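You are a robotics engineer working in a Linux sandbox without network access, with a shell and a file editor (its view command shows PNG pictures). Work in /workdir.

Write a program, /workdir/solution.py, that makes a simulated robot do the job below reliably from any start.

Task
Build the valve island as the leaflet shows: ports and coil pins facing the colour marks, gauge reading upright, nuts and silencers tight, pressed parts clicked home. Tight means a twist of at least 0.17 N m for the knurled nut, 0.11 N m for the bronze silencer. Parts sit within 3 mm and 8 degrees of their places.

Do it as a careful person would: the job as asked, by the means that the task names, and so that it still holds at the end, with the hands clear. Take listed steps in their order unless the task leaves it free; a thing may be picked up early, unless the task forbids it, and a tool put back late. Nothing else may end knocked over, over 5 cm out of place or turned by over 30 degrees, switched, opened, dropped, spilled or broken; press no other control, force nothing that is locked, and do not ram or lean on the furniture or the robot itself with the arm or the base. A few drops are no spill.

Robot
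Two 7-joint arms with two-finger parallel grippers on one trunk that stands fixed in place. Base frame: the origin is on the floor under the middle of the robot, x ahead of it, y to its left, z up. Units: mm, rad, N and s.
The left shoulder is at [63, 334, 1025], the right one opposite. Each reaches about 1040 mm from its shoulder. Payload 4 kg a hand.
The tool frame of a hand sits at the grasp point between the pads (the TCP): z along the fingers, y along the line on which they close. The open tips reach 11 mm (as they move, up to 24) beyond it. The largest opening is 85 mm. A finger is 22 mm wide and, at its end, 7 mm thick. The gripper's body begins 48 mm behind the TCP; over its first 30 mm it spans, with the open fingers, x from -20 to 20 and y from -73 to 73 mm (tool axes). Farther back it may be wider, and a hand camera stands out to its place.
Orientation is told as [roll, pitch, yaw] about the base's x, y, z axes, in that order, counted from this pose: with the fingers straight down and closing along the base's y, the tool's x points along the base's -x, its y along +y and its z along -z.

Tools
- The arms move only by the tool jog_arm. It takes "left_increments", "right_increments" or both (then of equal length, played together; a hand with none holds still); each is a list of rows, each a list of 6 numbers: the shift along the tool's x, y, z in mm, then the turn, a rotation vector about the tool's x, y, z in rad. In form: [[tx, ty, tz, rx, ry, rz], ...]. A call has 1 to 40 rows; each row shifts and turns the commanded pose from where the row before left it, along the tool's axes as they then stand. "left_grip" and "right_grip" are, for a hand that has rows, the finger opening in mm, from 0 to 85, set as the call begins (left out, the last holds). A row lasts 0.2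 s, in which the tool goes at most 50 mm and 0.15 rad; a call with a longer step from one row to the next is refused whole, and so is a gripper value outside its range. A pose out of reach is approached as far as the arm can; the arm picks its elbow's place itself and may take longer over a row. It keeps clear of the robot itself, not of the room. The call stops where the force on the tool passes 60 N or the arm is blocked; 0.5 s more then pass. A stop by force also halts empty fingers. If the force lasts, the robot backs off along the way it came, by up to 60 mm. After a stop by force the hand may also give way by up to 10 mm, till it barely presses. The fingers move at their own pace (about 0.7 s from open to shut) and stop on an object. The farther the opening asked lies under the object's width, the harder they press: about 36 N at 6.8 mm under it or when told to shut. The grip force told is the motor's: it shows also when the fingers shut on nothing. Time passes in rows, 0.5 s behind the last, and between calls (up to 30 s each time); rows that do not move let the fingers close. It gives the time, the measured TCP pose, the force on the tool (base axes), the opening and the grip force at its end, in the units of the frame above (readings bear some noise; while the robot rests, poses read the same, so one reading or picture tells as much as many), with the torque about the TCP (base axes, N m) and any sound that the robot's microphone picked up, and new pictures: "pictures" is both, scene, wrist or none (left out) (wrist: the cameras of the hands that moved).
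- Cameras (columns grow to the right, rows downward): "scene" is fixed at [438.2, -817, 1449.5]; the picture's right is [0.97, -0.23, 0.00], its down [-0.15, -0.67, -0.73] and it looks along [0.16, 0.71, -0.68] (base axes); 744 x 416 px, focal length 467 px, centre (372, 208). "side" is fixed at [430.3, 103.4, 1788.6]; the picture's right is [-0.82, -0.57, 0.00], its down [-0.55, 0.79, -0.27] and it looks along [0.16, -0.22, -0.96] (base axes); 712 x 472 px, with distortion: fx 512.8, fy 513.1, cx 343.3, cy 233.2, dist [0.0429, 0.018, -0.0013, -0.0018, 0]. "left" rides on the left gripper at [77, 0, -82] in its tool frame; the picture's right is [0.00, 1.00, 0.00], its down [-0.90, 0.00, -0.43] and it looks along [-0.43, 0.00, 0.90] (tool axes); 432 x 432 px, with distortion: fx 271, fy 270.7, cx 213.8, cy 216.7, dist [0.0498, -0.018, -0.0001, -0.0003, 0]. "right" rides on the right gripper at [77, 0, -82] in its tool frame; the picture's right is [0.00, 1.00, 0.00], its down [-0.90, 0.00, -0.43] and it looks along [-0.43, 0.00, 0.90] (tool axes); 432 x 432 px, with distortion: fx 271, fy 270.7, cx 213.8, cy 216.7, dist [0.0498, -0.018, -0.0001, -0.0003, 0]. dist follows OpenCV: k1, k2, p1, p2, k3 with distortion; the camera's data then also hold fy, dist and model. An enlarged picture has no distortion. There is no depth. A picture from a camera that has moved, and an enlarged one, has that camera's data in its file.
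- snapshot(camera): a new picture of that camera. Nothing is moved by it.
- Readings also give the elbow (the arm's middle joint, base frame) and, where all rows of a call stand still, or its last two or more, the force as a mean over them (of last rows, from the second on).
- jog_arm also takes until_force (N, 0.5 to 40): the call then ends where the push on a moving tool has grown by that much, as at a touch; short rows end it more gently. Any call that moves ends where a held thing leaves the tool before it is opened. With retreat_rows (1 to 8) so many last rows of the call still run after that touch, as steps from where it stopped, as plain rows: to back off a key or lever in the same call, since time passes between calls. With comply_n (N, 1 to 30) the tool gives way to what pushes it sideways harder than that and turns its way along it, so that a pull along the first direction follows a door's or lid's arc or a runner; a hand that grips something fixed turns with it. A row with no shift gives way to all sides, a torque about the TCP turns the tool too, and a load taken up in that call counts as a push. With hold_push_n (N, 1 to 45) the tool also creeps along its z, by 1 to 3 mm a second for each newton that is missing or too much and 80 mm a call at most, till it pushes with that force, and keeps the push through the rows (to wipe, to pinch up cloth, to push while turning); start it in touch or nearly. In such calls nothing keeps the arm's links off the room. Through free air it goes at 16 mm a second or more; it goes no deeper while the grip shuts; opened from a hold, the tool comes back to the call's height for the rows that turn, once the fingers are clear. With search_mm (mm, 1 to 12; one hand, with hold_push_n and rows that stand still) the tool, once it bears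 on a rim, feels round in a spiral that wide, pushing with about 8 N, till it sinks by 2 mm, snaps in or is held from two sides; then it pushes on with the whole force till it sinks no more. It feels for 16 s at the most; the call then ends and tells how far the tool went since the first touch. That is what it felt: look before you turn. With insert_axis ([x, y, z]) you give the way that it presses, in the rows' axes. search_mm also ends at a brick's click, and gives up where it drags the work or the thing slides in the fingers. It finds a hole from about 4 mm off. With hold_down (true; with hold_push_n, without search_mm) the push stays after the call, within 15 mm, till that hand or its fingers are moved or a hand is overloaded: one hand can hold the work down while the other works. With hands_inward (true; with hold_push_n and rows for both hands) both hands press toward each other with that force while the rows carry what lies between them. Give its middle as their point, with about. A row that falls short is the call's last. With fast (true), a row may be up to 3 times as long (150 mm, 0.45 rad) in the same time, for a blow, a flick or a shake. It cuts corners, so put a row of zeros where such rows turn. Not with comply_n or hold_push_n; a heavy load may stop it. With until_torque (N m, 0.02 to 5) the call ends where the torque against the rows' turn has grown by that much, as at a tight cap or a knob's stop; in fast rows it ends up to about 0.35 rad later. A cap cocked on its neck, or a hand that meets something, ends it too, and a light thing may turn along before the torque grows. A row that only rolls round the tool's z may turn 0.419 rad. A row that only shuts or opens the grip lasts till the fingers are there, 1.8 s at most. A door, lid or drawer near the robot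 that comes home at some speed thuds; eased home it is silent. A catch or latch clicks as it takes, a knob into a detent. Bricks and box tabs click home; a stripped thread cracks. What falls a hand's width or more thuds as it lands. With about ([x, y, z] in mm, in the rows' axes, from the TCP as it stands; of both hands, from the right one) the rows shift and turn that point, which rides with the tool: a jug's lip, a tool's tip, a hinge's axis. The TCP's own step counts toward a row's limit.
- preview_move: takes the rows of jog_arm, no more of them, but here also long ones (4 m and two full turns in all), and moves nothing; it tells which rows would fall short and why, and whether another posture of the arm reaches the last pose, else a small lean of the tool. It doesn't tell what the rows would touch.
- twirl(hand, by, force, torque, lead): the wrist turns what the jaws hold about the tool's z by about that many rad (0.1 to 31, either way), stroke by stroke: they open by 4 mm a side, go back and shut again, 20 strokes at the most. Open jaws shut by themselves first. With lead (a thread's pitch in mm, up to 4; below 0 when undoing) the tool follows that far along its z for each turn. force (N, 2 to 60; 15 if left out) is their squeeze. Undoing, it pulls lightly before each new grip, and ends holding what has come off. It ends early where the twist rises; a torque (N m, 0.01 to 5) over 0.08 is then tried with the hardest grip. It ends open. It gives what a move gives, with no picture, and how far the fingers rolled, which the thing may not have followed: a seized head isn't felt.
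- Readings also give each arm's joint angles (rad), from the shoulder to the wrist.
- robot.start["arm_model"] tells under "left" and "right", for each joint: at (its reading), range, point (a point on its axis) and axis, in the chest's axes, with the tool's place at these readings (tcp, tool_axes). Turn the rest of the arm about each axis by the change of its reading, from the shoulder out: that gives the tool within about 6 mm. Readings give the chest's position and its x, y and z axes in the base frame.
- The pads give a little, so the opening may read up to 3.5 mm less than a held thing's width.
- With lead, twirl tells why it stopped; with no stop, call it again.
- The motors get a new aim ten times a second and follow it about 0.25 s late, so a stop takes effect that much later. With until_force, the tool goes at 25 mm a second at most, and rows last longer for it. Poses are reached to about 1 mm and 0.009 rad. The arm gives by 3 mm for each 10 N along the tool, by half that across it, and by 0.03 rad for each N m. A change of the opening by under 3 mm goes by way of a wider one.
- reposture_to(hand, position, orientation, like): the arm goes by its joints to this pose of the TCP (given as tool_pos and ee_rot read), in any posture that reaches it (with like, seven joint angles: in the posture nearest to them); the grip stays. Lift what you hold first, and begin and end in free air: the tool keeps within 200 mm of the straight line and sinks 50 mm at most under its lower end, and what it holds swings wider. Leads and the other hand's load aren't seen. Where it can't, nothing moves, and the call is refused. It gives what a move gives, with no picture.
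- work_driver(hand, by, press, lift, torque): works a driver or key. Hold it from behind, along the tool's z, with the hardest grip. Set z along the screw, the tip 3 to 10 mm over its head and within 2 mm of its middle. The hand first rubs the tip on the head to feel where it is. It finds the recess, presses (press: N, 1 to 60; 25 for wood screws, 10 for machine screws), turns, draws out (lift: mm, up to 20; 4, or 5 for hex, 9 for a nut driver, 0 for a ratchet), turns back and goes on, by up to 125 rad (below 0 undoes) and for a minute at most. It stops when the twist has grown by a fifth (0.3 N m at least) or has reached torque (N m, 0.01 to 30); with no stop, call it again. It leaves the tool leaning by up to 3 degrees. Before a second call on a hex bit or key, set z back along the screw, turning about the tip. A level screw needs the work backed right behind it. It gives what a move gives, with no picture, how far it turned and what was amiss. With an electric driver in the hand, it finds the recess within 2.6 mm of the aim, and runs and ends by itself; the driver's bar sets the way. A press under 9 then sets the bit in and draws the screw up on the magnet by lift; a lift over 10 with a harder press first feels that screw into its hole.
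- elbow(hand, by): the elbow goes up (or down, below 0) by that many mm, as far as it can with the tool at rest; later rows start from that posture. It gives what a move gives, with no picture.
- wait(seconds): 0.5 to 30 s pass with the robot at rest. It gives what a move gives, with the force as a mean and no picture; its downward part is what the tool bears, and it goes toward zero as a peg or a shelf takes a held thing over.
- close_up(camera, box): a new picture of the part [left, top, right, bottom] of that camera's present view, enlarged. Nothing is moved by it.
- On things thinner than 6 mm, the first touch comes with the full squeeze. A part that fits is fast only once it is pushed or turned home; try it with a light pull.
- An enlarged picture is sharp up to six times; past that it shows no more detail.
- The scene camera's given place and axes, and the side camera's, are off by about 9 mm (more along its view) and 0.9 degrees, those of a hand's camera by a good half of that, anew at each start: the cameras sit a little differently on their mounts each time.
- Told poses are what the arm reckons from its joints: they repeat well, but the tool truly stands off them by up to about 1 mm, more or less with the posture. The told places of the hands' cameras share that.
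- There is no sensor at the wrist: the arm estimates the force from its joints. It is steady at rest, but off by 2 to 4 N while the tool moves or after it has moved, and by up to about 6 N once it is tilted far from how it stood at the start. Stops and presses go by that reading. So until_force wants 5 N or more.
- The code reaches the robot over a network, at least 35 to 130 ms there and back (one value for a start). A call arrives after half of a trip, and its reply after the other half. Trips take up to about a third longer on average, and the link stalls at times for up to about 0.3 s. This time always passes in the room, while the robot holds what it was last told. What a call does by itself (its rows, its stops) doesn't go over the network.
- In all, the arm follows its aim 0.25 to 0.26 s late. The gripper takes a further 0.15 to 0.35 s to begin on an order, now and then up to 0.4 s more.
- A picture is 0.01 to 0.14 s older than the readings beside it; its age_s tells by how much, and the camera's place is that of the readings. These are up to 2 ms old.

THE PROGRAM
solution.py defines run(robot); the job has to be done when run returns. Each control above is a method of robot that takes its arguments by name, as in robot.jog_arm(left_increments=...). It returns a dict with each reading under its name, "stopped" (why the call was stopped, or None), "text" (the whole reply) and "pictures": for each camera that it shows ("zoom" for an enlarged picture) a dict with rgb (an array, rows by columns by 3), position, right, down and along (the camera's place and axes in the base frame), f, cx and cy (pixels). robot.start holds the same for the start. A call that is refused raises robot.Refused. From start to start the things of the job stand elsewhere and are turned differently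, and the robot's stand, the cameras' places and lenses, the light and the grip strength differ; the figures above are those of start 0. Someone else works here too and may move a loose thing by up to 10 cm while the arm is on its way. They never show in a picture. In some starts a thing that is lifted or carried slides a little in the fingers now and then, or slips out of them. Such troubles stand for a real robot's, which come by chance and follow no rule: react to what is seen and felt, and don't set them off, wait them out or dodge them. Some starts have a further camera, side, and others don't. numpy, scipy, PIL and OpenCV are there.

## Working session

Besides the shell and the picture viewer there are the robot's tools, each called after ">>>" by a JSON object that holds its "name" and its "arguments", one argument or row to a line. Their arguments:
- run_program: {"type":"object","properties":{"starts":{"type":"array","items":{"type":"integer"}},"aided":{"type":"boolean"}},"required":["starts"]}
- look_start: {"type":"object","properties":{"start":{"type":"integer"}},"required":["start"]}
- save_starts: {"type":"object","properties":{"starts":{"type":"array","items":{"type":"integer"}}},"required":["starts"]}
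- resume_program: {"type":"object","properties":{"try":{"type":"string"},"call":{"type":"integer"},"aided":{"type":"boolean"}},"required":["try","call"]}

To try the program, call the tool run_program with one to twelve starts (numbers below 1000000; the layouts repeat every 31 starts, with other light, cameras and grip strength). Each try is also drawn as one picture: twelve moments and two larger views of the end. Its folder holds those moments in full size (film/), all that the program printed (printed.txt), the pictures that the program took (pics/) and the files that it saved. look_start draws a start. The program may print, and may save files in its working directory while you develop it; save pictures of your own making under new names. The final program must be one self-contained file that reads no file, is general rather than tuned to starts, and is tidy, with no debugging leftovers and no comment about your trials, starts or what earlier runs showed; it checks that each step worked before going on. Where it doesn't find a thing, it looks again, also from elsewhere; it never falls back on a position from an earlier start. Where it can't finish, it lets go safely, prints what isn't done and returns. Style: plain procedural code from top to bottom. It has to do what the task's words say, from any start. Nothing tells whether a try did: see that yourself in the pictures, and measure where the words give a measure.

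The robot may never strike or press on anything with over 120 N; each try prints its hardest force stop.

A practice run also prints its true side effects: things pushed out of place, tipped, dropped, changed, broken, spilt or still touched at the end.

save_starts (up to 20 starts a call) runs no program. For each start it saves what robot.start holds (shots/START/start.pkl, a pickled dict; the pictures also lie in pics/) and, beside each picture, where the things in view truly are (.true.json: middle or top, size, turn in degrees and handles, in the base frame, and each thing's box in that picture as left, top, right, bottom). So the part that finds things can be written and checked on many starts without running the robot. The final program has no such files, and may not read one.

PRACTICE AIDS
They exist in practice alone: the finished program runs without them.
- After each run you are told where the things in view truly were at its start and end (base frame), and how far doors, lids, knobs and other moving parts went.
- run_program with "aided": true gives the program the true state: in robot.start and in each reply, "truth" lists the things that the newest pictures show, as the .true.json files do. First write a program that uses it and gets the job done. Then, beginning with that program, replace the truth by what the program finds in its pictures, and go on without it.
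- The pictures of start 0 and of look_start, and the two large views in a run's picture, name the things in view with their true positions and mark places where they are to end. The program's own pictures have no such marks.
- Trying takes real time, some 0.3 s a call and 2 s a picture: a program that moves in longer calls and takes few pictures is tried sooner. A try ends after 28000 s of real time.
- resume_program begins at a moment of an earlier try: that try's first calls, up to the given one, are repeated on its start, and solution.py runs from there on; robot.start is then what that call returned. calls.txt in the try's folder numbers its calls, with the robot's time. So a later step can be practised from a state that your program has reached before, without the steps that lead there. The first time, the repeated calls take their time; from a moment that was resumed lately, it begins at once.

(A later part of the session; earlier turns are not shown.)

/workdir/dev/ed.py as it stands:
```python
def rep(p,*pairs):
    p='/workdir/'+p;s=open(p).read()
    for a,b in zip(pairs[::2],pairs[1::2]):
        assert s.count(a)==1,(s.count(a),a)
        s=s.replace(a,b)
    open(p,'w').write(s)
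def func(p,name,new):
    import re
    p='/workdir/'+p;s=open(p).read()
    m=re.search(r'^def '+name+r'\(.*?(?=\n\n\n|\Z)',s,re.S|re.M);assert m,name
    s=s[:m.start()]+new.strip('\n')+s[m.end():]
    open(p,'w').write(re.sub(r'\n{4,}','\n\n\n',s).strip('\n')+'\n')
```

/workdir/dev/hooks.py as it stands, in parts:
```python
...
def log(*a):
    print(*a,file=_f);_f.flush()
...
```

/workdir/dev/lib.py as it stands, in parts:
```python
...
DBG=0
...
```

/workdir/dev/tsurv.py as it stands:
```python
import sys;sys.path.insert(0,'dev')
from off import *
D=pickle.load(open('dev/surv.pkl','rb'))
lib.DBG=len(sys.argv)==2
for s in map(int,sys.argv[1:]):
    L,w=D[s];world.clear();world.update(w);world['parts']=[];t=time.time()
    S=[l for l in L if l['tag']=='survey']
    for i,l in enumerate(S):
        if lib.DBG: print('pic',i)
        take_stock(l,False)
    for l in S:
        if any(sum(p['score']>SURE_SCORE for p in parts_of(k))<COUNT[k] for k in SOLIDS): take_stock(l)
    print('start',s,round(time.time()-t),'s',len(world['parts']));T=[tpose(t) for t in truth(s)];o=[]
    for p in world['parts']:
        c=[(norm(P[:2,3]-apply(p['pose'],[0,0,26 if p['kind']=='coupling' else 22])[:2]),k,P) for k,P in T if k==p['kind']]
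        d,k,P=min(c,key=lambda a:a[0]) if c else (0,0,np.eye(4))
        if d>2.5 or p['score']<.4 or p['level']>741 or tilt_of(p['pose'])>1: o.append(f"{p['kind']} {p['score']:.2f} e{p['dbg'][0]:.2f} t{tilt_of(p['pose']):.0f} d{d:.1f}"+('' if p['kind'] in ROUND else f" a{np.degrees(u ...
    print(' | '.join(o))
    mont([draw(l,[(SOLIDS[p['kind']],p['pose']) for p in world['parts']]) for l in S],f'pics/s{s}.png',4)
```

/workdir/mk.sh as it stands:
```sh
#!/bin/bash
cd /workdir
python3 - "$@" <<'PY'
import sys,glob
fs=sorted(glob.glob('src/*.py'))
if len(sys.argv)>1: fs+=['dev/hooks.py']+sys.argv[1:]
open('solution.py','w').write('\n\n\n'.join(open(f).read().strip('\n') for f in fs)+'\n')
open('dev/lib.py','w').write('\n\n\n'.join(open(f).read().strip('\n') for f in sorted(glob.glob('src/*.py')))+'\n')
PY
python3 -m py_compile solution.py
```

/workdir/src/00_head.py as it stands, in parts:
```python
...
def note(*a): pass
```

>>> {"name": "run_program", "arguments": {
  "starts": [9,1,3],
  "aided": true
}}

```text
start 9: the program ran to its end; ended at 527 s after 950 calls; force stops 0; side effects: none; picture: runs/012_start9/film.png
truly, at the start (base frame, mm): solenoid coil middle [487.0, 54.0, 755.0], turned -73.0 degrees; solenoid coil middle [436.0, 307.0, 755.0], turned 13.0 degrees; solenoid coil middle [515.0, -128.0, 755.0], turned 73.0 degrees; solenoid coil middle [400.0, 95.0, 755.0], turned 71.0 degrees; red valve middle [708.0, 407.0, 775.0], turned 45.0 degrees; knurled nut middle [471.0, 230.0, 747.0], turned -174.0 degrees; yellow valve middle [674.0, 282.0, 775.0], turned 11.0 degrees; knurled nut middle [476.0, -336.0, 747.0], turned 122.0 degrees; green valve middle [543.0, 270.0, 775.0], turned -46.0 degrees; knurled nut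 middle [688.0, -178.0, 747.0], turned -171.0 degrees; blue valve middle [523.0, 161.0, 775.0], turned -20.0 degrees; knurled nut middle [486.0, 1.0, 747.0], turned 156.0 degrees; blanking plate middle [415.0, -79.0, 748.0], turned -108.0 degrees; bronze silencer middle [541.0, -432.0, 762.0], turned 32.0 degrees; bronze silencer middle [488.0, -81.0, 762.0], turned -13.0 degrees; air coupling middle [543.0, -194.0, 766.0], turned -141.0 degrees
truly, at the end (base frame, mm): solenoid coil middle [619.0, 132.0, 819.0], turned -90.0 degrees; solenoid coil middle [619.0, 78.0, 819.0], turned -90.0 degrees; solenoid coil middle [515.0, -128.0, 755.0], turned 73.0 degrees; solenoid coil middle [400.0, 95.0, 755.0], turned 71.0 degrees; red valve middle [614.0, 132.0, 811.0], turned -90.0 degrees; knurled nut middle [471.0, 230.0, 747.0], turned -174.0 degrees; yellow valve middle [614.0, 78.0, 811.0], turned -90.0 degrees; knurled nut middle [476.0, -336.0, 747.0], turned 122.0 degrees; green valve middle [614.0, 24.0, 811.0], turned -90.0 degrees; knurled nut middle [688.0, -178.0, 747.0], turned -171.0 degrees; blue valve middle [614.0, -30.0, 811.0], turned -90.0 degrees; knurled nut middle [486.0, 1.0, 747.0], turned 156.0 degrees; blanking plate middle [618.0, -84.0, 784.0], turned -90.0 degrees; bronze silencer middle [541.0, -432.0, 762.0], turned 32.0 degrees; bronze silencer middle [488.0, -81.0, 762.0], turned -13.0 degrees; air coupling middle [543.0, -194.0, 766.0], turned -141.0 degrees
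Stopped: the coil could not be fitted. Not fitted: coil, coil, nut, nut, nut, nut, silencer, silencer, gauge, coupling.
t 523 real 1305 cpu 88 ['5coilx2']

start 1: the program ran to its end; ended at 1059 s after 559 calls; force stops 0; side effects: none; picture: runs/012_start1/film.png
truly, at the start (base frame, mm): solenoid coil middle [612.0, 37.0, 755.0], turned -98.0 degrees; solenoid coil middle [659.0, -50.0, 755.0], turned -115.0 degrees; solenoid coil middle [645.0, -239.0, 755.0], turned 14.0 degrees; solenoid coil middle [634.0, 170.0, 755.0], turned 115.0 degrees; red valve middle [654.0, 239.0, 775.0], turned -42.0 degrees; knurled nut middle [683.0, -152.0, 747.0], turned 47.0 degrees; yellow valve middle [835.0, 236.0, 775.0], turned -69.0 degrees; knurled nut middle [558.0, -21.0, 747.0], turned -153.0 degrees; green valve middle [759.0, 365.0, 775.0], turned 33.0 degrees; knurled nut middle [681.0, 64.0, 747.0], turned -117.0 degrees; blue valve middle [539.0, 131.0, 775.0], turned 18.0 degrees; knurled nut middle [572.0, -266.0, 747.0], turned 166.0 degrees; blanking plate middle [616.0, -123.0, 748.0], turned -150.0 degrees; bronze silencer middle [654.0, -307.0, 762.0], turned 94.0 degrees; bronze silencer middle [622.0, -433.0, 762.0], turned -142.0 degrees; air coupling middle [733.0, -300.0, 766.0], turned -55.0 degrees
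truly, at the end (base frame, mm): solenoid coil middle [769.0, 28.0, 819.0], turned -91.0 degrees; solenoid coil middle [770.0, 82.0, 819.0], turned -90.0 degrees; solenoid coil middle [770.0, -26.0, 819.0], turned -91.0 degrees; solenoid coil middle [770.0, -80.0, 819.0], turned -91.0 degrees; red valve middle [764.0, 82.0, 811.0], turned -90.0 degrees; knurled nut middle [776.0, -80.0, 842.0], turned -5.0 degrees; yellow valve middle [764.0, 28.0, 811.0], turned -90.0 degrees; knurled nut middle [776.0, 28.0, 842.0], turned -137.0 degrees; green valve middle [764.0, -26.0, 811.0], turned -90.0 degrees; knurled nut middle [776.0, 82.0, 842.0], turned -137.0 degrees; blue valve middle [764.0, -80.0, 811.0], turned -90.0 degrees; knurled nut middle [776.0, -26.0, 842.0], turned 131.0 degrees; blanking plate middle [768.0, -134.0, 784.0], turned -90.0 degrees; bronze silencer middle [742.0, -188.0, 790.0], turned 94.0 degrees; bronze silencer middle [794.0, -188.0, 790.0], turned -130.0 degrees; air coupling middle [759.0, -322.0, 751.0], turned 100.0 degrees
Stopped: the coupling could not be fitted. Not fitted: coupling.
t 1059 real 1496 cpu 244 ['8coilx2', '#232 stopped in row 7 (left hand): the held thing left ', '9nutx2', '#513 stopped in row 7 (right hand): the held thing left']

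start 3: the program ran to its end; ended at 292 s after 737 calls; force stops 0; side effects: none; picture: runs/012_start3/film.png
truly, at the start (base frame, mm): solenoid coil middle [471.0, -90.0, 755.0], turned -107.0 degrees; solenoid coil middle [547.0, -37.0, 755.0], turned -13.0 degrees; solenoid coil middle [539.0, 236.0, 755.0], turned 115.0 degrees; solenoid coil middle [536.0, -246.0, 755.0], turned -159.0 degrees; red valve middle [637.0, 270.0, 775.0], turned 102.0 degrees; knurled nut middle [620.0, -198.0, 747.0], turned -81.0 degrees; yellow valve middle [791.0, 303.0, 775.0], turned 156.0 degrees; knurled nut middle [566.0, 15.0, 747.0], turned -111.0 degrees; green valve middle [618.0, 450.0, 775.0], turned 120.0 degrees; knurled nut middle [462.0, -200.0, 747.0], turned -62.0 degrees; blue valve middle [494.0, 33.0, 775.0], turned -110.0 degrees; knurled nut middle [574.0, 115.0, 747.0], turned 119.0 degrees; blanking plate middle [534.0, -393.0, 748.0], turned 39.0 degrees; bronze silencer middle [554.0, -180.0, 762.0], turned -23.0 degrees; bronze silencer middle [487.0, -282.0, 762.0], turned 150.0 degrees; air coupling middle [545.0, -131.0, 766.0], turned 131.0 degrees
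truly, at the end (base frame, mm): solenoid coil middle [471.0, -90.0, 755.0], turned -107.0 degrees; solenoid coil middle [547.0, -37.0, 755.0], turned -13.0 degrees; solenoid coil middle [539.0, 236.0, 755.0], turned 115.0 degrees; solenoid coil middle [536.0, -246.0, 755.0], turned -159.0 degrees; red valve middle [664.0, 182.0, 811.0], turned -90.0 degrees; knurled nut middle [620.0, -198.0, 747.0], turned -81.0 degrees; yellow valve middle [791.0, 303.0, 775.0], turned 156.0 degrees; knurled nut middle [566.0, 15.0, 747.0], turned -111.0 degrees; green valve middle [618.0, 450.0, 775.0], turned 120.0 degrees; knurled nut middle [462.0, -200.0, 747.0], turned -62.0 degrees; blue valve middle [494.0, 33.0, 775.0], turned -110.0 degrees; knurled nut middle [574.0, 115.0, 747.0], turned 119.0 degrees; blanking plate middle [534.0, -393.0, 748.0], turned 39.0 degrees; bronze silencer middle [554.0, -180.0, 762.0], turned -23.0 degrees; bronze silencer middle [487.0, -282.0, 762.0], turned 150.0 degrees; air coupling middle [545.0, -131.0, 766.0], turned 131.0 degrees
Stopped: the yellow valve could not be fitted. Not fitted: yellow valve, green valve, blue valve, plate, coil, coil, coil, coil, nut, nut, nut, nut, silencer, silencer, gauge, coupling.
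t 292 real 1003 cpu 116 []
```

```bash
cd /workdir
grep -v "^  #" runs/012_start1/log.txt | cut -c1-130 | tr -s ' ' | awk 'NR<=22 || /STEP|LEG|stroke|search|press|in hand/' | head -130
```

```text
== STEP 0 red valve call 45 t 62.9 real 79 parts 17
>> LEG red valve left c1.2 w30 o44/44 48/30>-0/30 [656.65 241.94 740. ] tilt0 score0.47
>> confirm red valve 0.59 [0.06 0.12 0. ]
>> in hand red valve 0.51 [-0.06 0.34 -0.11] [-0.39 1.04 -0.07]
>> manifold 0.93 0.54 [-0.03 0.01 -0.1 ]
>> above [-0.43 -0.2 13.29 -0. 0. -0.01]
>> touch [-0.54 -0.38 1.25 -0. 0.01 -0.01]
>> sits red valve 0.67 [-0.31 -0.06 1.52] [-0.05 0.13 -0.55]
== STEP 1 yellow valve call 63 t 96.1 real 116 parts 17
>> LEG yellow valve left c3.1 w30 o44/39 22/30>-0/30 [838.59 237.87 740. ] tilt0 score0.35
>> confirm yellow valve 0.57 [0.44 0.52 0. ]
>> in hand yellow valve 0.54 [0.51 0.71 0.37] [-0.39 1.11 0.01]
>> manifold 0.64 0.74 [0.12 0. 0.12]
>> above [ 0.19 0.5 12.55 0.01 -0. -0. ]
>> touch [-0.06 0.22 0.55 -0. 0.01 -0. ]
>> sits yellow valve 0.66 [-0.74 0.06 1.24] [ 0.02 0.26 -0.16]
== STEP 2 green valve call 80 t 118.6 real 148 parts 17
>> LEG green valve left c5.7 w9 o23/23 64/30>-60/30 [756.75 368.06 740. ] tilt0 score0.47
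>> confirm green valve 0.62 [0.04 0.11 0. ]
>> in hand green valve 0.66 [0.9 0.47 0.79] [-0.18 0.92 0.13]
>> manifold 0.77 0.38 [ 0.23 -0.24 -0.05]
>> above [ 0.05 -0.32 12.41 0. -0. 0. ]
== STEP 3 blue valve call 98 t 144.1 real 182 parts 17
>> LEG blue valve right c2.2 w30 o44/39 108/20>-0/20 [538.42 135.04 740. ] tilt0 score0.48
>> in hand blue valve 0.53 [ 0.94 0.83 -0.19] [-0.02 1.18 0.08]
== STEP 4 plate call 116 t 174.9 real 224 parts 17
>> LEG plate right c3.6 w30 o44/39 -60/20>-0/20 [ 615.82 -123.11 740.1 ] tilt0 score0.53
>> in hand plate 0.91 [ 0.82 0.56 -1.33] [ 0.03 1.12 -0.03]
== STEP 5 coil call 133 t 196.3 real 254 parts 17
>> LEG coil left c1.0 w22 o36/36 -24/20>-0/20 [665.14 -52.13 740.1 ] tilt0 score0.52
>> in hand coil 0.65 [0.38 0.34 1.02] [-0.03 0.88 0.13]
== STEP 6 coil call 151 t 223.9 real 291 parts 17
>> LEG coil left c1.9 w22 o36/36 -8/20>-0/20 [618.25 36.86 740.1 ] tilt0 score0.61
>> in hand coil 0.66 [0.18 0.01 0.87] [-0.01 0.78 0.07]
== STEP 7 coil call 168 t 245.0 real 317 parts 17
>> LEG coil right c3.6 w22 o36/36 104/20>-0/20 [ 643.37 -231.95 740.1 ] tilt0 score0.64
>> in hand coil 0.66 [0.26 0.61 1.16] [-0.04 0.68 -0.15]
== STEP 8 coil call 187 t 275.6 real 356 parts 17
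>> LEG coil left c9.0 w22 o36/36 25/20>-90/20 STAGE [628.44 167.43 740.1 ] tilt0 score0.67
>> in hand coil 0.66 [0.04 0.82 1.5 ] [-0.05 0.46 0.11]
>> LEG coil right c1.9 w22 o36/36 90/20>-0/20 [607.88 -88.25 740.1 ] tilt0 score0.52
>> in hand coil 0.67 [0.31 0.75 1.11] [-0.03 0.8 -0.16]
== STEP 9 nut call 222 t 338.1 real 442 parts 17
>> LEG nut left c0.5 w24 o38/38 -20/30>-0/30 [681.47 64.34 740.1 ] tilt0 score0.48
>> LEG nut left c0.5 w24 o38/38 -20/30>-0/30 [685.91 64.74 740.1 ] tilt0 score0.50
>> in hand nut 0.75 [ 0.05 0.42 -0.26] [0.03 2. 0. ]
>> stroke [24.5 23.2 23.2 23.2] 0.02
>> stroke [23.2 23.2 23.2 23.2] -0.2
>> stroke [23.2 23.2 23.2 23.2] 0.12
>> stroke [24.8 23.2 23.5 24.8] 0.28
== STEP 10 nut call 293 t 466.8 real 633 parts 17
>> LEG nut left c0.8 w24 o38/38 -40/30>-0/30 [557.93 -20.16 740.1 ] tilt0 score0.55
>> in hand nut 0.77 [ 0.36 0.06 -0.27] [-0.01 1.85 0. ]
>> stroke [24.5 24.5 24.5 24.5] -0.22
>> stroke [24. 24. 24. 24.] -0.02
>> stroke [23.2 23.2 23.2 23.2] 0.13
>> stroke [24.8 23.2 23.5 24.8] 0.31
== STEP 11 nut call 351 t 573.0 real 787 parts 17
>> LEG nut right c0.8 w24 o38/38 10/30>40/30 [ 571.9 -265.15 740.1 ] tilt0 score0.54
>> in hand nut 0.77 [ 0.49 0.76 -0.42] [0.04 1.6 0.01]
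>> stroke [24. 23.2 24. 24.8] 0.26
== STEP 12 nut call 384 t 640.2 real 880 parts 17
>> LEG nut right c0.5 w24 o38/38 20/30>40/30 [ 682.77 -151.11 740.1 ] tilt0 score0.49
>> in hand nut 0.74 [ 1.06 0.72 -0.32] [0.04 1.15 0.01]
>> stroke [24. 23.2 24. 24.8] 0.05
>> stroke [24.8 24.5 24. 24.8] 0.37
== STEP 13 silencer call 422 t 710.3 real 981 parts 17
>> LEG silencer right c0.4 w19 o33/33 -10/30>30/30 [ 622.12 -432.66 740. ] tilt0 score0.51
>> in hand silencer 0.64 [-0.27 0.18 0.1 ] [0.1 1.54 0. ]
>> stroke [21.2 20. 22.5 22.8] 0.21
== STEP 14 silencer call 454 t 772.2 real 1061 parts 17
>> LEG silencer right c0.1 w19 o33/33 -0/20>30/20 [ 654.3 -306.39 740. ] tilt0 score0.48
>> in hand silencer 0.57 [-0.01 0.58 -0.17] [-0.08 1.5 0. ]
>> stroke [22.8 21.2 20. 22.5] 0.44
== STEP 15 gauge call 485 t 826.5 real 1124 parts 17
>> LEG gauge right c2.1 w40 o54/54 -89/20>30/20 [ 588.33 -329.64 740. ] tilt0 score0.74
>> in hand gauge 0.84 [ 0.28 0.63 -8.77] [0.02 1.51 0. ]
>> search [-0.07 -0.17 -2.56 -0. 0. 0. ]
== STEP 16 coupling call 504 t 853.2 real 1165 parts 17
>> LEG coupling right c1.6 w23 o37/37 -70/20>10/20 [ 733.06 -299.56 740. ] tilt0 score0.45
```

```bash
cd /workdir && grep -A12 "STEP 1 " runs/012_start3/log.txt | cut -c1-330; grep -A12 "STEP 7 " runs/012_start9/log.txt | cut -c1-330
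```

```text
== STEP 1 yellow valve call 89 t 190.7 real 269 parts 16
  #90 fetch/look_at/in_reach preview_move ['every row is in reach']
  #91 look_at/travel/move {'left': 23, 'left_grip': 85.0} t 196.6 [766.8, 328.0, 848.7] -55/30 F [0.3, 0.4, 2.0] M 0.2 w 85.2 0.0 q [ 2.5 -1.6  1.3  1.1  1.5  1.4  0.5] el 1028  
  #92 look_at/travel/move {'left': 2} t 197.6 [764.8, 332.0, 848.2] -55/30 F [1.5, 1.4, 0.6] M 0.05 w 85.2 0.1 q [ 2.5 -1.6  1.3  1.1  1.5  1.4  0.5] el 1028  
  #93 fetch/look_at close_up pic37
  #94 fetch/in_reach preview_move ['left hand would fall short: row 18, 19, 20, 21 (row 18: joint 1 at its end (1 is at the shoulder); short by 15.0 mm and 0.14 rad; another posture of the arm rea']
  #95 fetch/in_reach preview_move ['left hand would fall short: row 18, 19, 20, 21 (row 18: joint 1 at its end (1 is at the shoulder); short by 16.0 mm and 0.122 rad; another posture of the arm re']
  #96 fetch/in_reach preview_move ['left hand would fall short: row 18, 19, 20, 21, 22 (row 18: joint 1 at its end (1 is at the shoulder); short by 9.0 mm and 0.087 rad; another posture of the arm']
  #97 fetch/in_reach preview_move ['left hand would fall short: row 20, 21, 22 (row 20: joint 1 at its end (1 is at the shoulder); short by 8.0 mm and 0.07 rad; another posture of the arm reaches ']
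  #98 fetch/in_reach preview_move ['left hand would fall short: row 21, 22, 23, 24 (row 21: joint 1 at its end (1 is at the shoulder); short by 4.0 mm and 0.017 rad; another posture of the arm rea']
  #99 fetch/in_reach preview_move ['left hand would fall short: row 18, 19, 20, 21, 22 (row 18: joint 1 at its end (1 is at the shoulder); short by 9.0 mm and 0.087 rad; another posture of the arm']
  #100 fetch/in_reach preview_move ['left hand would fall short: row 18, 19, 20, 21, 22, 23 (row 18: joint 1 at its end (1 is at the shoulder); short by 5.0 mm and 0.052 rad; another posture of the']
  #101 fetch/in_reach preview_move ['left hand would fall short: row 20, 21, 22 (row 20: joint 1 at its end (1 is at the shoulder); short by 9.0 mm and 0.07 rad; another posture of the arm reaches ']
== STEP 7 coil call 203 t 306.3 real 404 parts 17
  #204 park/travel/move {'left': 10} t 309.9 [449.0, 400.0, 1000.3] 0/5 F [0.6, 1.7, 0.0] M -0.03 w 84.8 0.0 q [ 2.  -1.   1.2  1.8  1.   1.7 -0.9] el 1259  
  #205 fetch/look_at/in_reach preview_move ['right hand would fall short: row 15, 16, 17, 18 (row 15: joint 1 at its end (1 is at the shoulder); short by 12.0 mm and 0.07 rad; another posture of the arm re']
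  #206 fetch/look_at/in_reach preview_move ['right hand would fall short: row 14, 15, 16, 17 (row 14: joint 1 at its end (1 is at the shoulder); short by 15.0 mm and 0.087 rad; another posture of the arm r']
  #207 fetch/look_at/in_reach preview_move ['right hand would fall short: row 15, 16 (row 15: joint 1 at its end (1 is at the shoulder); short by 11.0 mm and 0.052 rad; another posture of the arm reaches t']
  #208 fetch/look_at/in_reach preview_move ['right hand would fall short: row 13, 14, 15 (row 13: joint 1 at its end (1 is at the shoulder); short by 6.0 mm and 0.035 rad; another posture of the arm reache']
  #209 fetch/look_at/in_reach preview_move ['every row is in reach']
  #210 look_at/travel/move {'right': 24, 'right_grip': 85.0} t 315.9 [421.8, 65.7, 845.2] 131/30 F [-0.9, 2.3, -0.6] M 0.09 w 85.2 0.1 q [ 3.  -1.4  1.6  1.5  1.   1.3  1. ] el 1105  
  #211 fetch/look_at close_up pic53
  #212 fetch/in_reach preview_move ['right hand would fall short: row 1, 2, 3, 4, 5, 6, 7, 8, 9, 10, 11, 12, 13, 14, 15, 16, 17, 18, 19, 20, 21, 22, 23, 24, 25, 26, 27 (row 1: joint 1 at its end (1']
  #213 fetch/in_reach preview_move ['right hand would fall short: row 1, 2, 3, 4, 5, 6, 7, 8, 9, 10, 11, 12, 13, 14, 15, 16, 17, 18, 19, 20, 21, 22, 23, 24, 25, 26 (row 1: joint 1 at its end (1 is ']
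  #214 fetch/in_reach preview_move ['right hand would fall short: row 1, 2, 3, 4, 5, 6, 7, 8, 9, 10, 11, 12, 13, 14, 15, 16, 17, 18, 19, 20, 21, 22, 23, 24, 25, 26, 27 (row 1: joint 1 at its end (1']
  #215 fetch/in_reach preview_move ['right hand would fall short: row 1, 2, 3, 4, 5, 6, 7, 8, 9, 10, 11, 12, 13, 14, 15, 16, 17, 18, 19, 20, 21, 22, 23, 24, 25, 26 (row 1: joint 1 at its end (1 is ']
```

```bash
cd /workdir && cat > dev/lg.sh <<'E'
#!/bin/bash
# lg.sh run from to
awk -v a=$2 -v b=$3 '/^  #/{n=substr($1,2)+0} n>=a&&n<=b' runs/$1/log.txt | sed -E 's/ q \[[^]]*\]//; s/[{}]//g; s/'"'"'//g; s/, /,/g' | tr -s ' ' | cut -c1-${4:-230}
E
chmod +x dev/lg.sh; dev/lg.sh 012_start1 492 522; for r in 1 3 9; do for h in left right; do echo $r $h; grep "'$h'" runs/012_start$r/log.txt | grep park | sed -E 's/.* (#[0-9]+) .* q (\[[^]]*\]) el ([0-9]+).*/\1\2\3/' | tr -s ' ' | tr '\n' ' '; echo; done; done
```

```text
 #492 fetch/pick_up close_up pic88
>> confirm gauge 0.68 [ 0.36 -0.77 -0. ]
 #493 fetch/pick_up/feel_way right: 9,until_force: 10 t 836.3 [588.9,-326.9,787.5] -89/20 F [0.5,-2.8,1.1] M 0.12 w 54.0 0.1 el 1158 
 #494 fetch/pick_up/set_fingers right: 1,right_grip: 0.0 t 838.1 [588.9,-327.1,787.7] -89/20 F [-0.2,-2.5,-0.6] M 0.12 w 39.5 38.8 el 1158 
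 #495 carry/travel/move right: 25 t 843.8 [773.5,-257.7,842.7] 30/20 F [0.5,-0.7,-0.7] M 0.0 w 39.2 38.3 el 1097 
 #496 fit_load/lead_in close_up pic89
>> in hand gauge 0.84 [ 0.28 0.63 -8.77] [0.02 1.51 0. ]
>> manifold 0.41 0.66 [-0.07 0.38 0.06]
 #497 fit_load/lead_in/move right: 3 t 845.4 [790.4,-247.6,837.8] 26/21 F [0.3,-1.3,-1.0] M 0.05 w 39.2 39.2 el 1092 
>> above [ 0.17 0.07 18.14 -0. 0. 0.01]
 #498 fit_load/lead_in/feel_way right: 9,until_force: 6 t 847.2 [790.3,-248.2,829.4] 26/21 F [0.4,-1.8,-1.1] M 0.02 w 39.2 38.2 el 1088 STOP ["stopped in row 6 (right hand): the force on the tool changed by as much as was asked; t
>> touch [ 0.07 -0.53 9.74 -0. 0. 0.01]
 #499 fit_load/lead_in right: 3,hold_push_n: 8,search_mm: 3,insert_axis: [-0.4,-0.0,0.9] t 849.5 [790.3,-248.0,817.1] 26/21 F [0.1,-1.5,0.0] M 0.21 w 39.2 38.1 el 1082 STOP [the right tool went since the first touch: [0.2,-0.2,-0.
>> search [-0.07 -0.17 -2.56 -0. 0. 0. ]
 #500 fit_load/let_go/set_fingers right: 1,right_grip: 54.0 t 850.6 [790.3,-248.0,817.0] 26/21 F [0.6,-1.3,-0.4] M 0.18 w 54.0 0.0 el 1082 
 #501 fit_load/let_go/move right: 3 t 851.8 [790.5,-248.3,897.9] 26/21 F [1.3,-2.2,-2.3] M 0.1 w 54.0 0.1 el 1130 
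 #502 fit_load/look_at/in_reach preview_move [every row is in reach]
 #503 look_at/travel/move right: 3,right_grip: 85.0 t 853.2 [757.7,-262.6,865.3] 26/30 F [0.8,-1.0,0.1] M 0.02 w 84.8 0.1 el 1104 
 #504 fit_load/look_at close_up pic90
>> sits gauge 0.93 [ 0.4 -0.29 -1.76] [-0.04 0.22 -2. ]
== STEP 16 coupling call 504 t 853.2 real 1165 parts 17
 #505 fetch/look_at/in_reach preview_move [every row is in reach]
 #506 look_at/travel/move right: 20,right_grip: 85.0 t 859.7 [719.8,-260.6,865.4] -70/30 F [-0.3,-3.0,-1.5] M 0.08 w 84.8 0.0 el 1151 
 #507 fetch/look_at close_up pic91
 #508 fetch/in_reach preview_move [every row is in reach]
>> LEG coupling right c1.6 w23 o37/37 -70/20>10/20 [ 733.06 -299.56 740. ] tilt0 score0.45
 #509 pick_up/travel/move right: 3,right_grip: 37.0 t 863.1 [730.9,-295.8,832.9] -70/20 F [1.8,-1.9,-0.6] M 0.06 w 37.2 0.1 el 1133 
 #510 fetch/pick_up close_up pic92
>> confirm coupling 0.75 [ 0.34 0.3 -0. ]
 #511 fetch/pick_up/feel_way right: 11,until_force: 10 t 866.0 [732.2,-295.7,789.1] -70/20 F [-1.0,-2.5,0.5] M 0.16 w 37.2 0.0 el 1107 
 #512 fetch/pick_up/set_fingers right: 1,right_grip: 0.0 t 867.1 [732.1,-295.6,789.3] -70/20 F [-0.8,-2.6,0.0] M 0.09 w 23.2 38.9 el 1107 
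 #513 carry/travel/move right: 17 t 869.2 [726.8,-281.6,846.3] -51/17 F [0.1,-3.3,-1.3] M -0.01 w 0.0 30.6 el 1143 STOP [stopped in row 7 (right hand): the held thing left the tool; the commanded pose is now the measured one]
 #514 clear_hand/move right: 3 t 870.3 [726.7,-282.2,899.9] -51/17 F [-1.1,-1.8,-0.7] M 0.13 w 0.0 30.6 el 1172 
 #515 clear_hand/look_at/in_reach preview_move [every row is in reach]
 #516 look_at/travel/move right: 12,right_grip: 85.0 t 873.5 [682.0,-287.8,924.5] 4/30 F [1.5,-2.1,-0.5] M 0.06 w 85.2 0.1 el 1180 
 #517 clear_hand/look_at close_up pic93
 #518 fetch/look_at/in_reach preview_move [every row is in reach]
 #519 look_at/travel/move right: 4,right_grip: 85.0 t 881.7 [726.9,-320.9,840.8] 1/30 F [0.5,-2.1,-0.8] M 0.02 w 85.2 0.2 el 1121 
 #520 fetch/look_at close_up pic94
 #521 fetch/look_at/in_reach preview_move [right hand would fall short: row 6 (row 6: joint 7 at its end (1 is at the shoulder); short by 5.0 mm and 0.122 rad; another posture of the arm reaches the last]
 #522 fetch/look_at/in_reach preview_move [right hand would fall short: row 6 (row 6: joint 7 at its end (1 is at the shoulder); short by 5.0 mm and 0.122 rad; another posture of the arm reaches the last]
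1 left
#1[-0.1 0.2 0.1 1.8 -0. 1.1 0.2]1437 #25[ 0.3 0.2 0.6 1.8 -0.2 1.1 0.4]1436 #99[ 0.1 0.2 0.3 1.8 -0.1 1.1 0.3]1437 #169[ 0. 0.2 0.3 1.8 -0.1 1.1 0.3]1437 #204[-0.3 0.2 -0.2 1.8 0. 1.1 0.2]1436 #205[-0.3 0.2 -0.2 1.8 0. 1.1 0.2]1437 #352[-0.3 0.2 -0.1 1.8 0. 1.1 0.2]1437 
1 right
#2[-0.4 0.2 -0.2 1.8 0. 1.1 0.1]1436 #46[ 0.2 0.2 0.5 1.8 -0.1 1.1 0.3]1436 #134[ 0.6 0.3 1. 1.8 -0.3 1.1 0.5]1430 #188[ 0.6 0.3 1. 1.8 -0.3 1.1 0.5]1428 #223[ 0.7 0.3 1.2 1.8 -0.4 1.1 0.6]1423 #559[-1.1 0.9 -1.8 1.8 -2.2 -1.6 2.4]1291 
3 left
#1[-0.1 0.2 0.1 1.8 -0. 1.1 0.2]1437 #25[ 2.3 -0.2 2.4 1.8 0.2 1.1 0. ]1434 #737[ 2. -1. 1.2 1.8 1. 1.7 -0.9]1249 
3 right
#2[-0.8 0.3 -0.7 1.8 0.2 1.1 -0. ]1431 #62[ 0.3 0.2 0.6 1.8 -0.2 1.1 0.4]1436 
9 left
#1[-0.2 0.2 -0. 1.8 -0. 1.1 0.2]1437 #25[ 2.3 -0.2 2.4 1.8 0.2 1.1 0.1]1435 #101[ 2. -1. 1.3 1.8 1. 1.6 -0.8]1272 #128[ 2. -0.9 1.3 1.8 0.9 1.6 -0.8]1285 #204[ 2. -1. 1.2 1.8 1. 1.7 -0.9]1259 
9 right
#2[-0.6 0.2 -0.5 1.8 0.1 1.1 0.1]1435 #46[ 1.9 -0.5 1.7 1.8 0.5 1.2 -0.3]1400 #112[ 1.9 -0.6 1.6 1.8 0.7 1.3 -0.5]1373 #148[ 1.9 -0.5 1.7 1.8 0.6 1.2 -0.4]1388 #218[ 1.9 -0.5 1.7 1.8 0.6 1.2 -0.4]1388 #299[ 1.9 -0.5 1.8 1.8 0.5 1.2 -0.3]1403 #433[ 1.9 -0.5 1.8 1.8 0.5 1.2 -0.3]1400 #477[ 1.9 -0.5 1.7 1.8 0.5 1.2 -0.3]1397 #556[ 1.9 -0.5 1.7 1.8 0.5 1.2 -0.4]1397 #603[ 1.9 -0.5 1.7 1.8 0.6 1.2 -0.4]1397 #681[ 1.9 -0.5 1.7 1.8 0.6 1.2 -0.4]1396 #801[ 1.9 -0.5 1.7 1.8 0.6 1.2 -0.4]1394 #843[ 1.9 -0.5 1.7 1.8 0.6 1.2 -0.4]1393 #913[ 1.9 -0.5 1.7 1.8 0.6 1.2 -0.4]1393 
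```

```bash
cd /workdir && cat mk.sh && wc -l src/*.py dev/*.py && ls runs
```

```text
#!/bin/bash
cd /workdir
python3 - "$@" <<'PY'
import sys,glob
fs=sorted(glob.glob('src/*.py'))
if len(sys.argv)>1: fs+=['dev/hooks.py']+sys.argv[1:]
open('solution.py','w').write('\n\n\n'.join(open(f).read().strip('\n') for f in fs)+'\n')
open('dev/lib.py','w').write('\n\n\n'.join(open(f).read().strip('\n') for f in sorted(glob.glob('src/*.py')))+'\n')
PY
python3 -m py_compile solution.py
    20 src/00_head.py
   102 src/10_geometry.py
   121 src/20_models.py
   121 src/30_arms.py
    63 src/40_pictures.py
    71 src/42_edges.py
    70 src/45_manifold.py
   236 src/50_finding.py
   236 src/60_planning.py
   114 src/70_looking.py
   287 src/80_handling.py
    91 src/90_job.py
    64 dev/base.py
    53 dev/cal0.py
    25 dev/e1.py
    29 dev/e2.py
    29 dev/e3.py
    16 dev/e4.py
    12 dev/ed.py
    46 dev/hooks.py
  1554 dev/lib.py
    41 dev/meas.py
    13 dev/mont.py
     1 dev/none.py
    31 dev/off.py
    15 dev/recal.py
    21 dev/tplan.py
    19 dev/tsurv.py
    20 dev/x1.py
    63 dev/x2.py
    30 dev/x3.py
    38 dev/xh.py
  3652 total
001_start0
003_start0
004_start0
005_start0
006_start0
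007_start0
007_start14
007_start15
007_start4
007_start5
007_start8
008_start9
009_start9
010_start9
011_start9
012_start1
012_start3
012_start9
```

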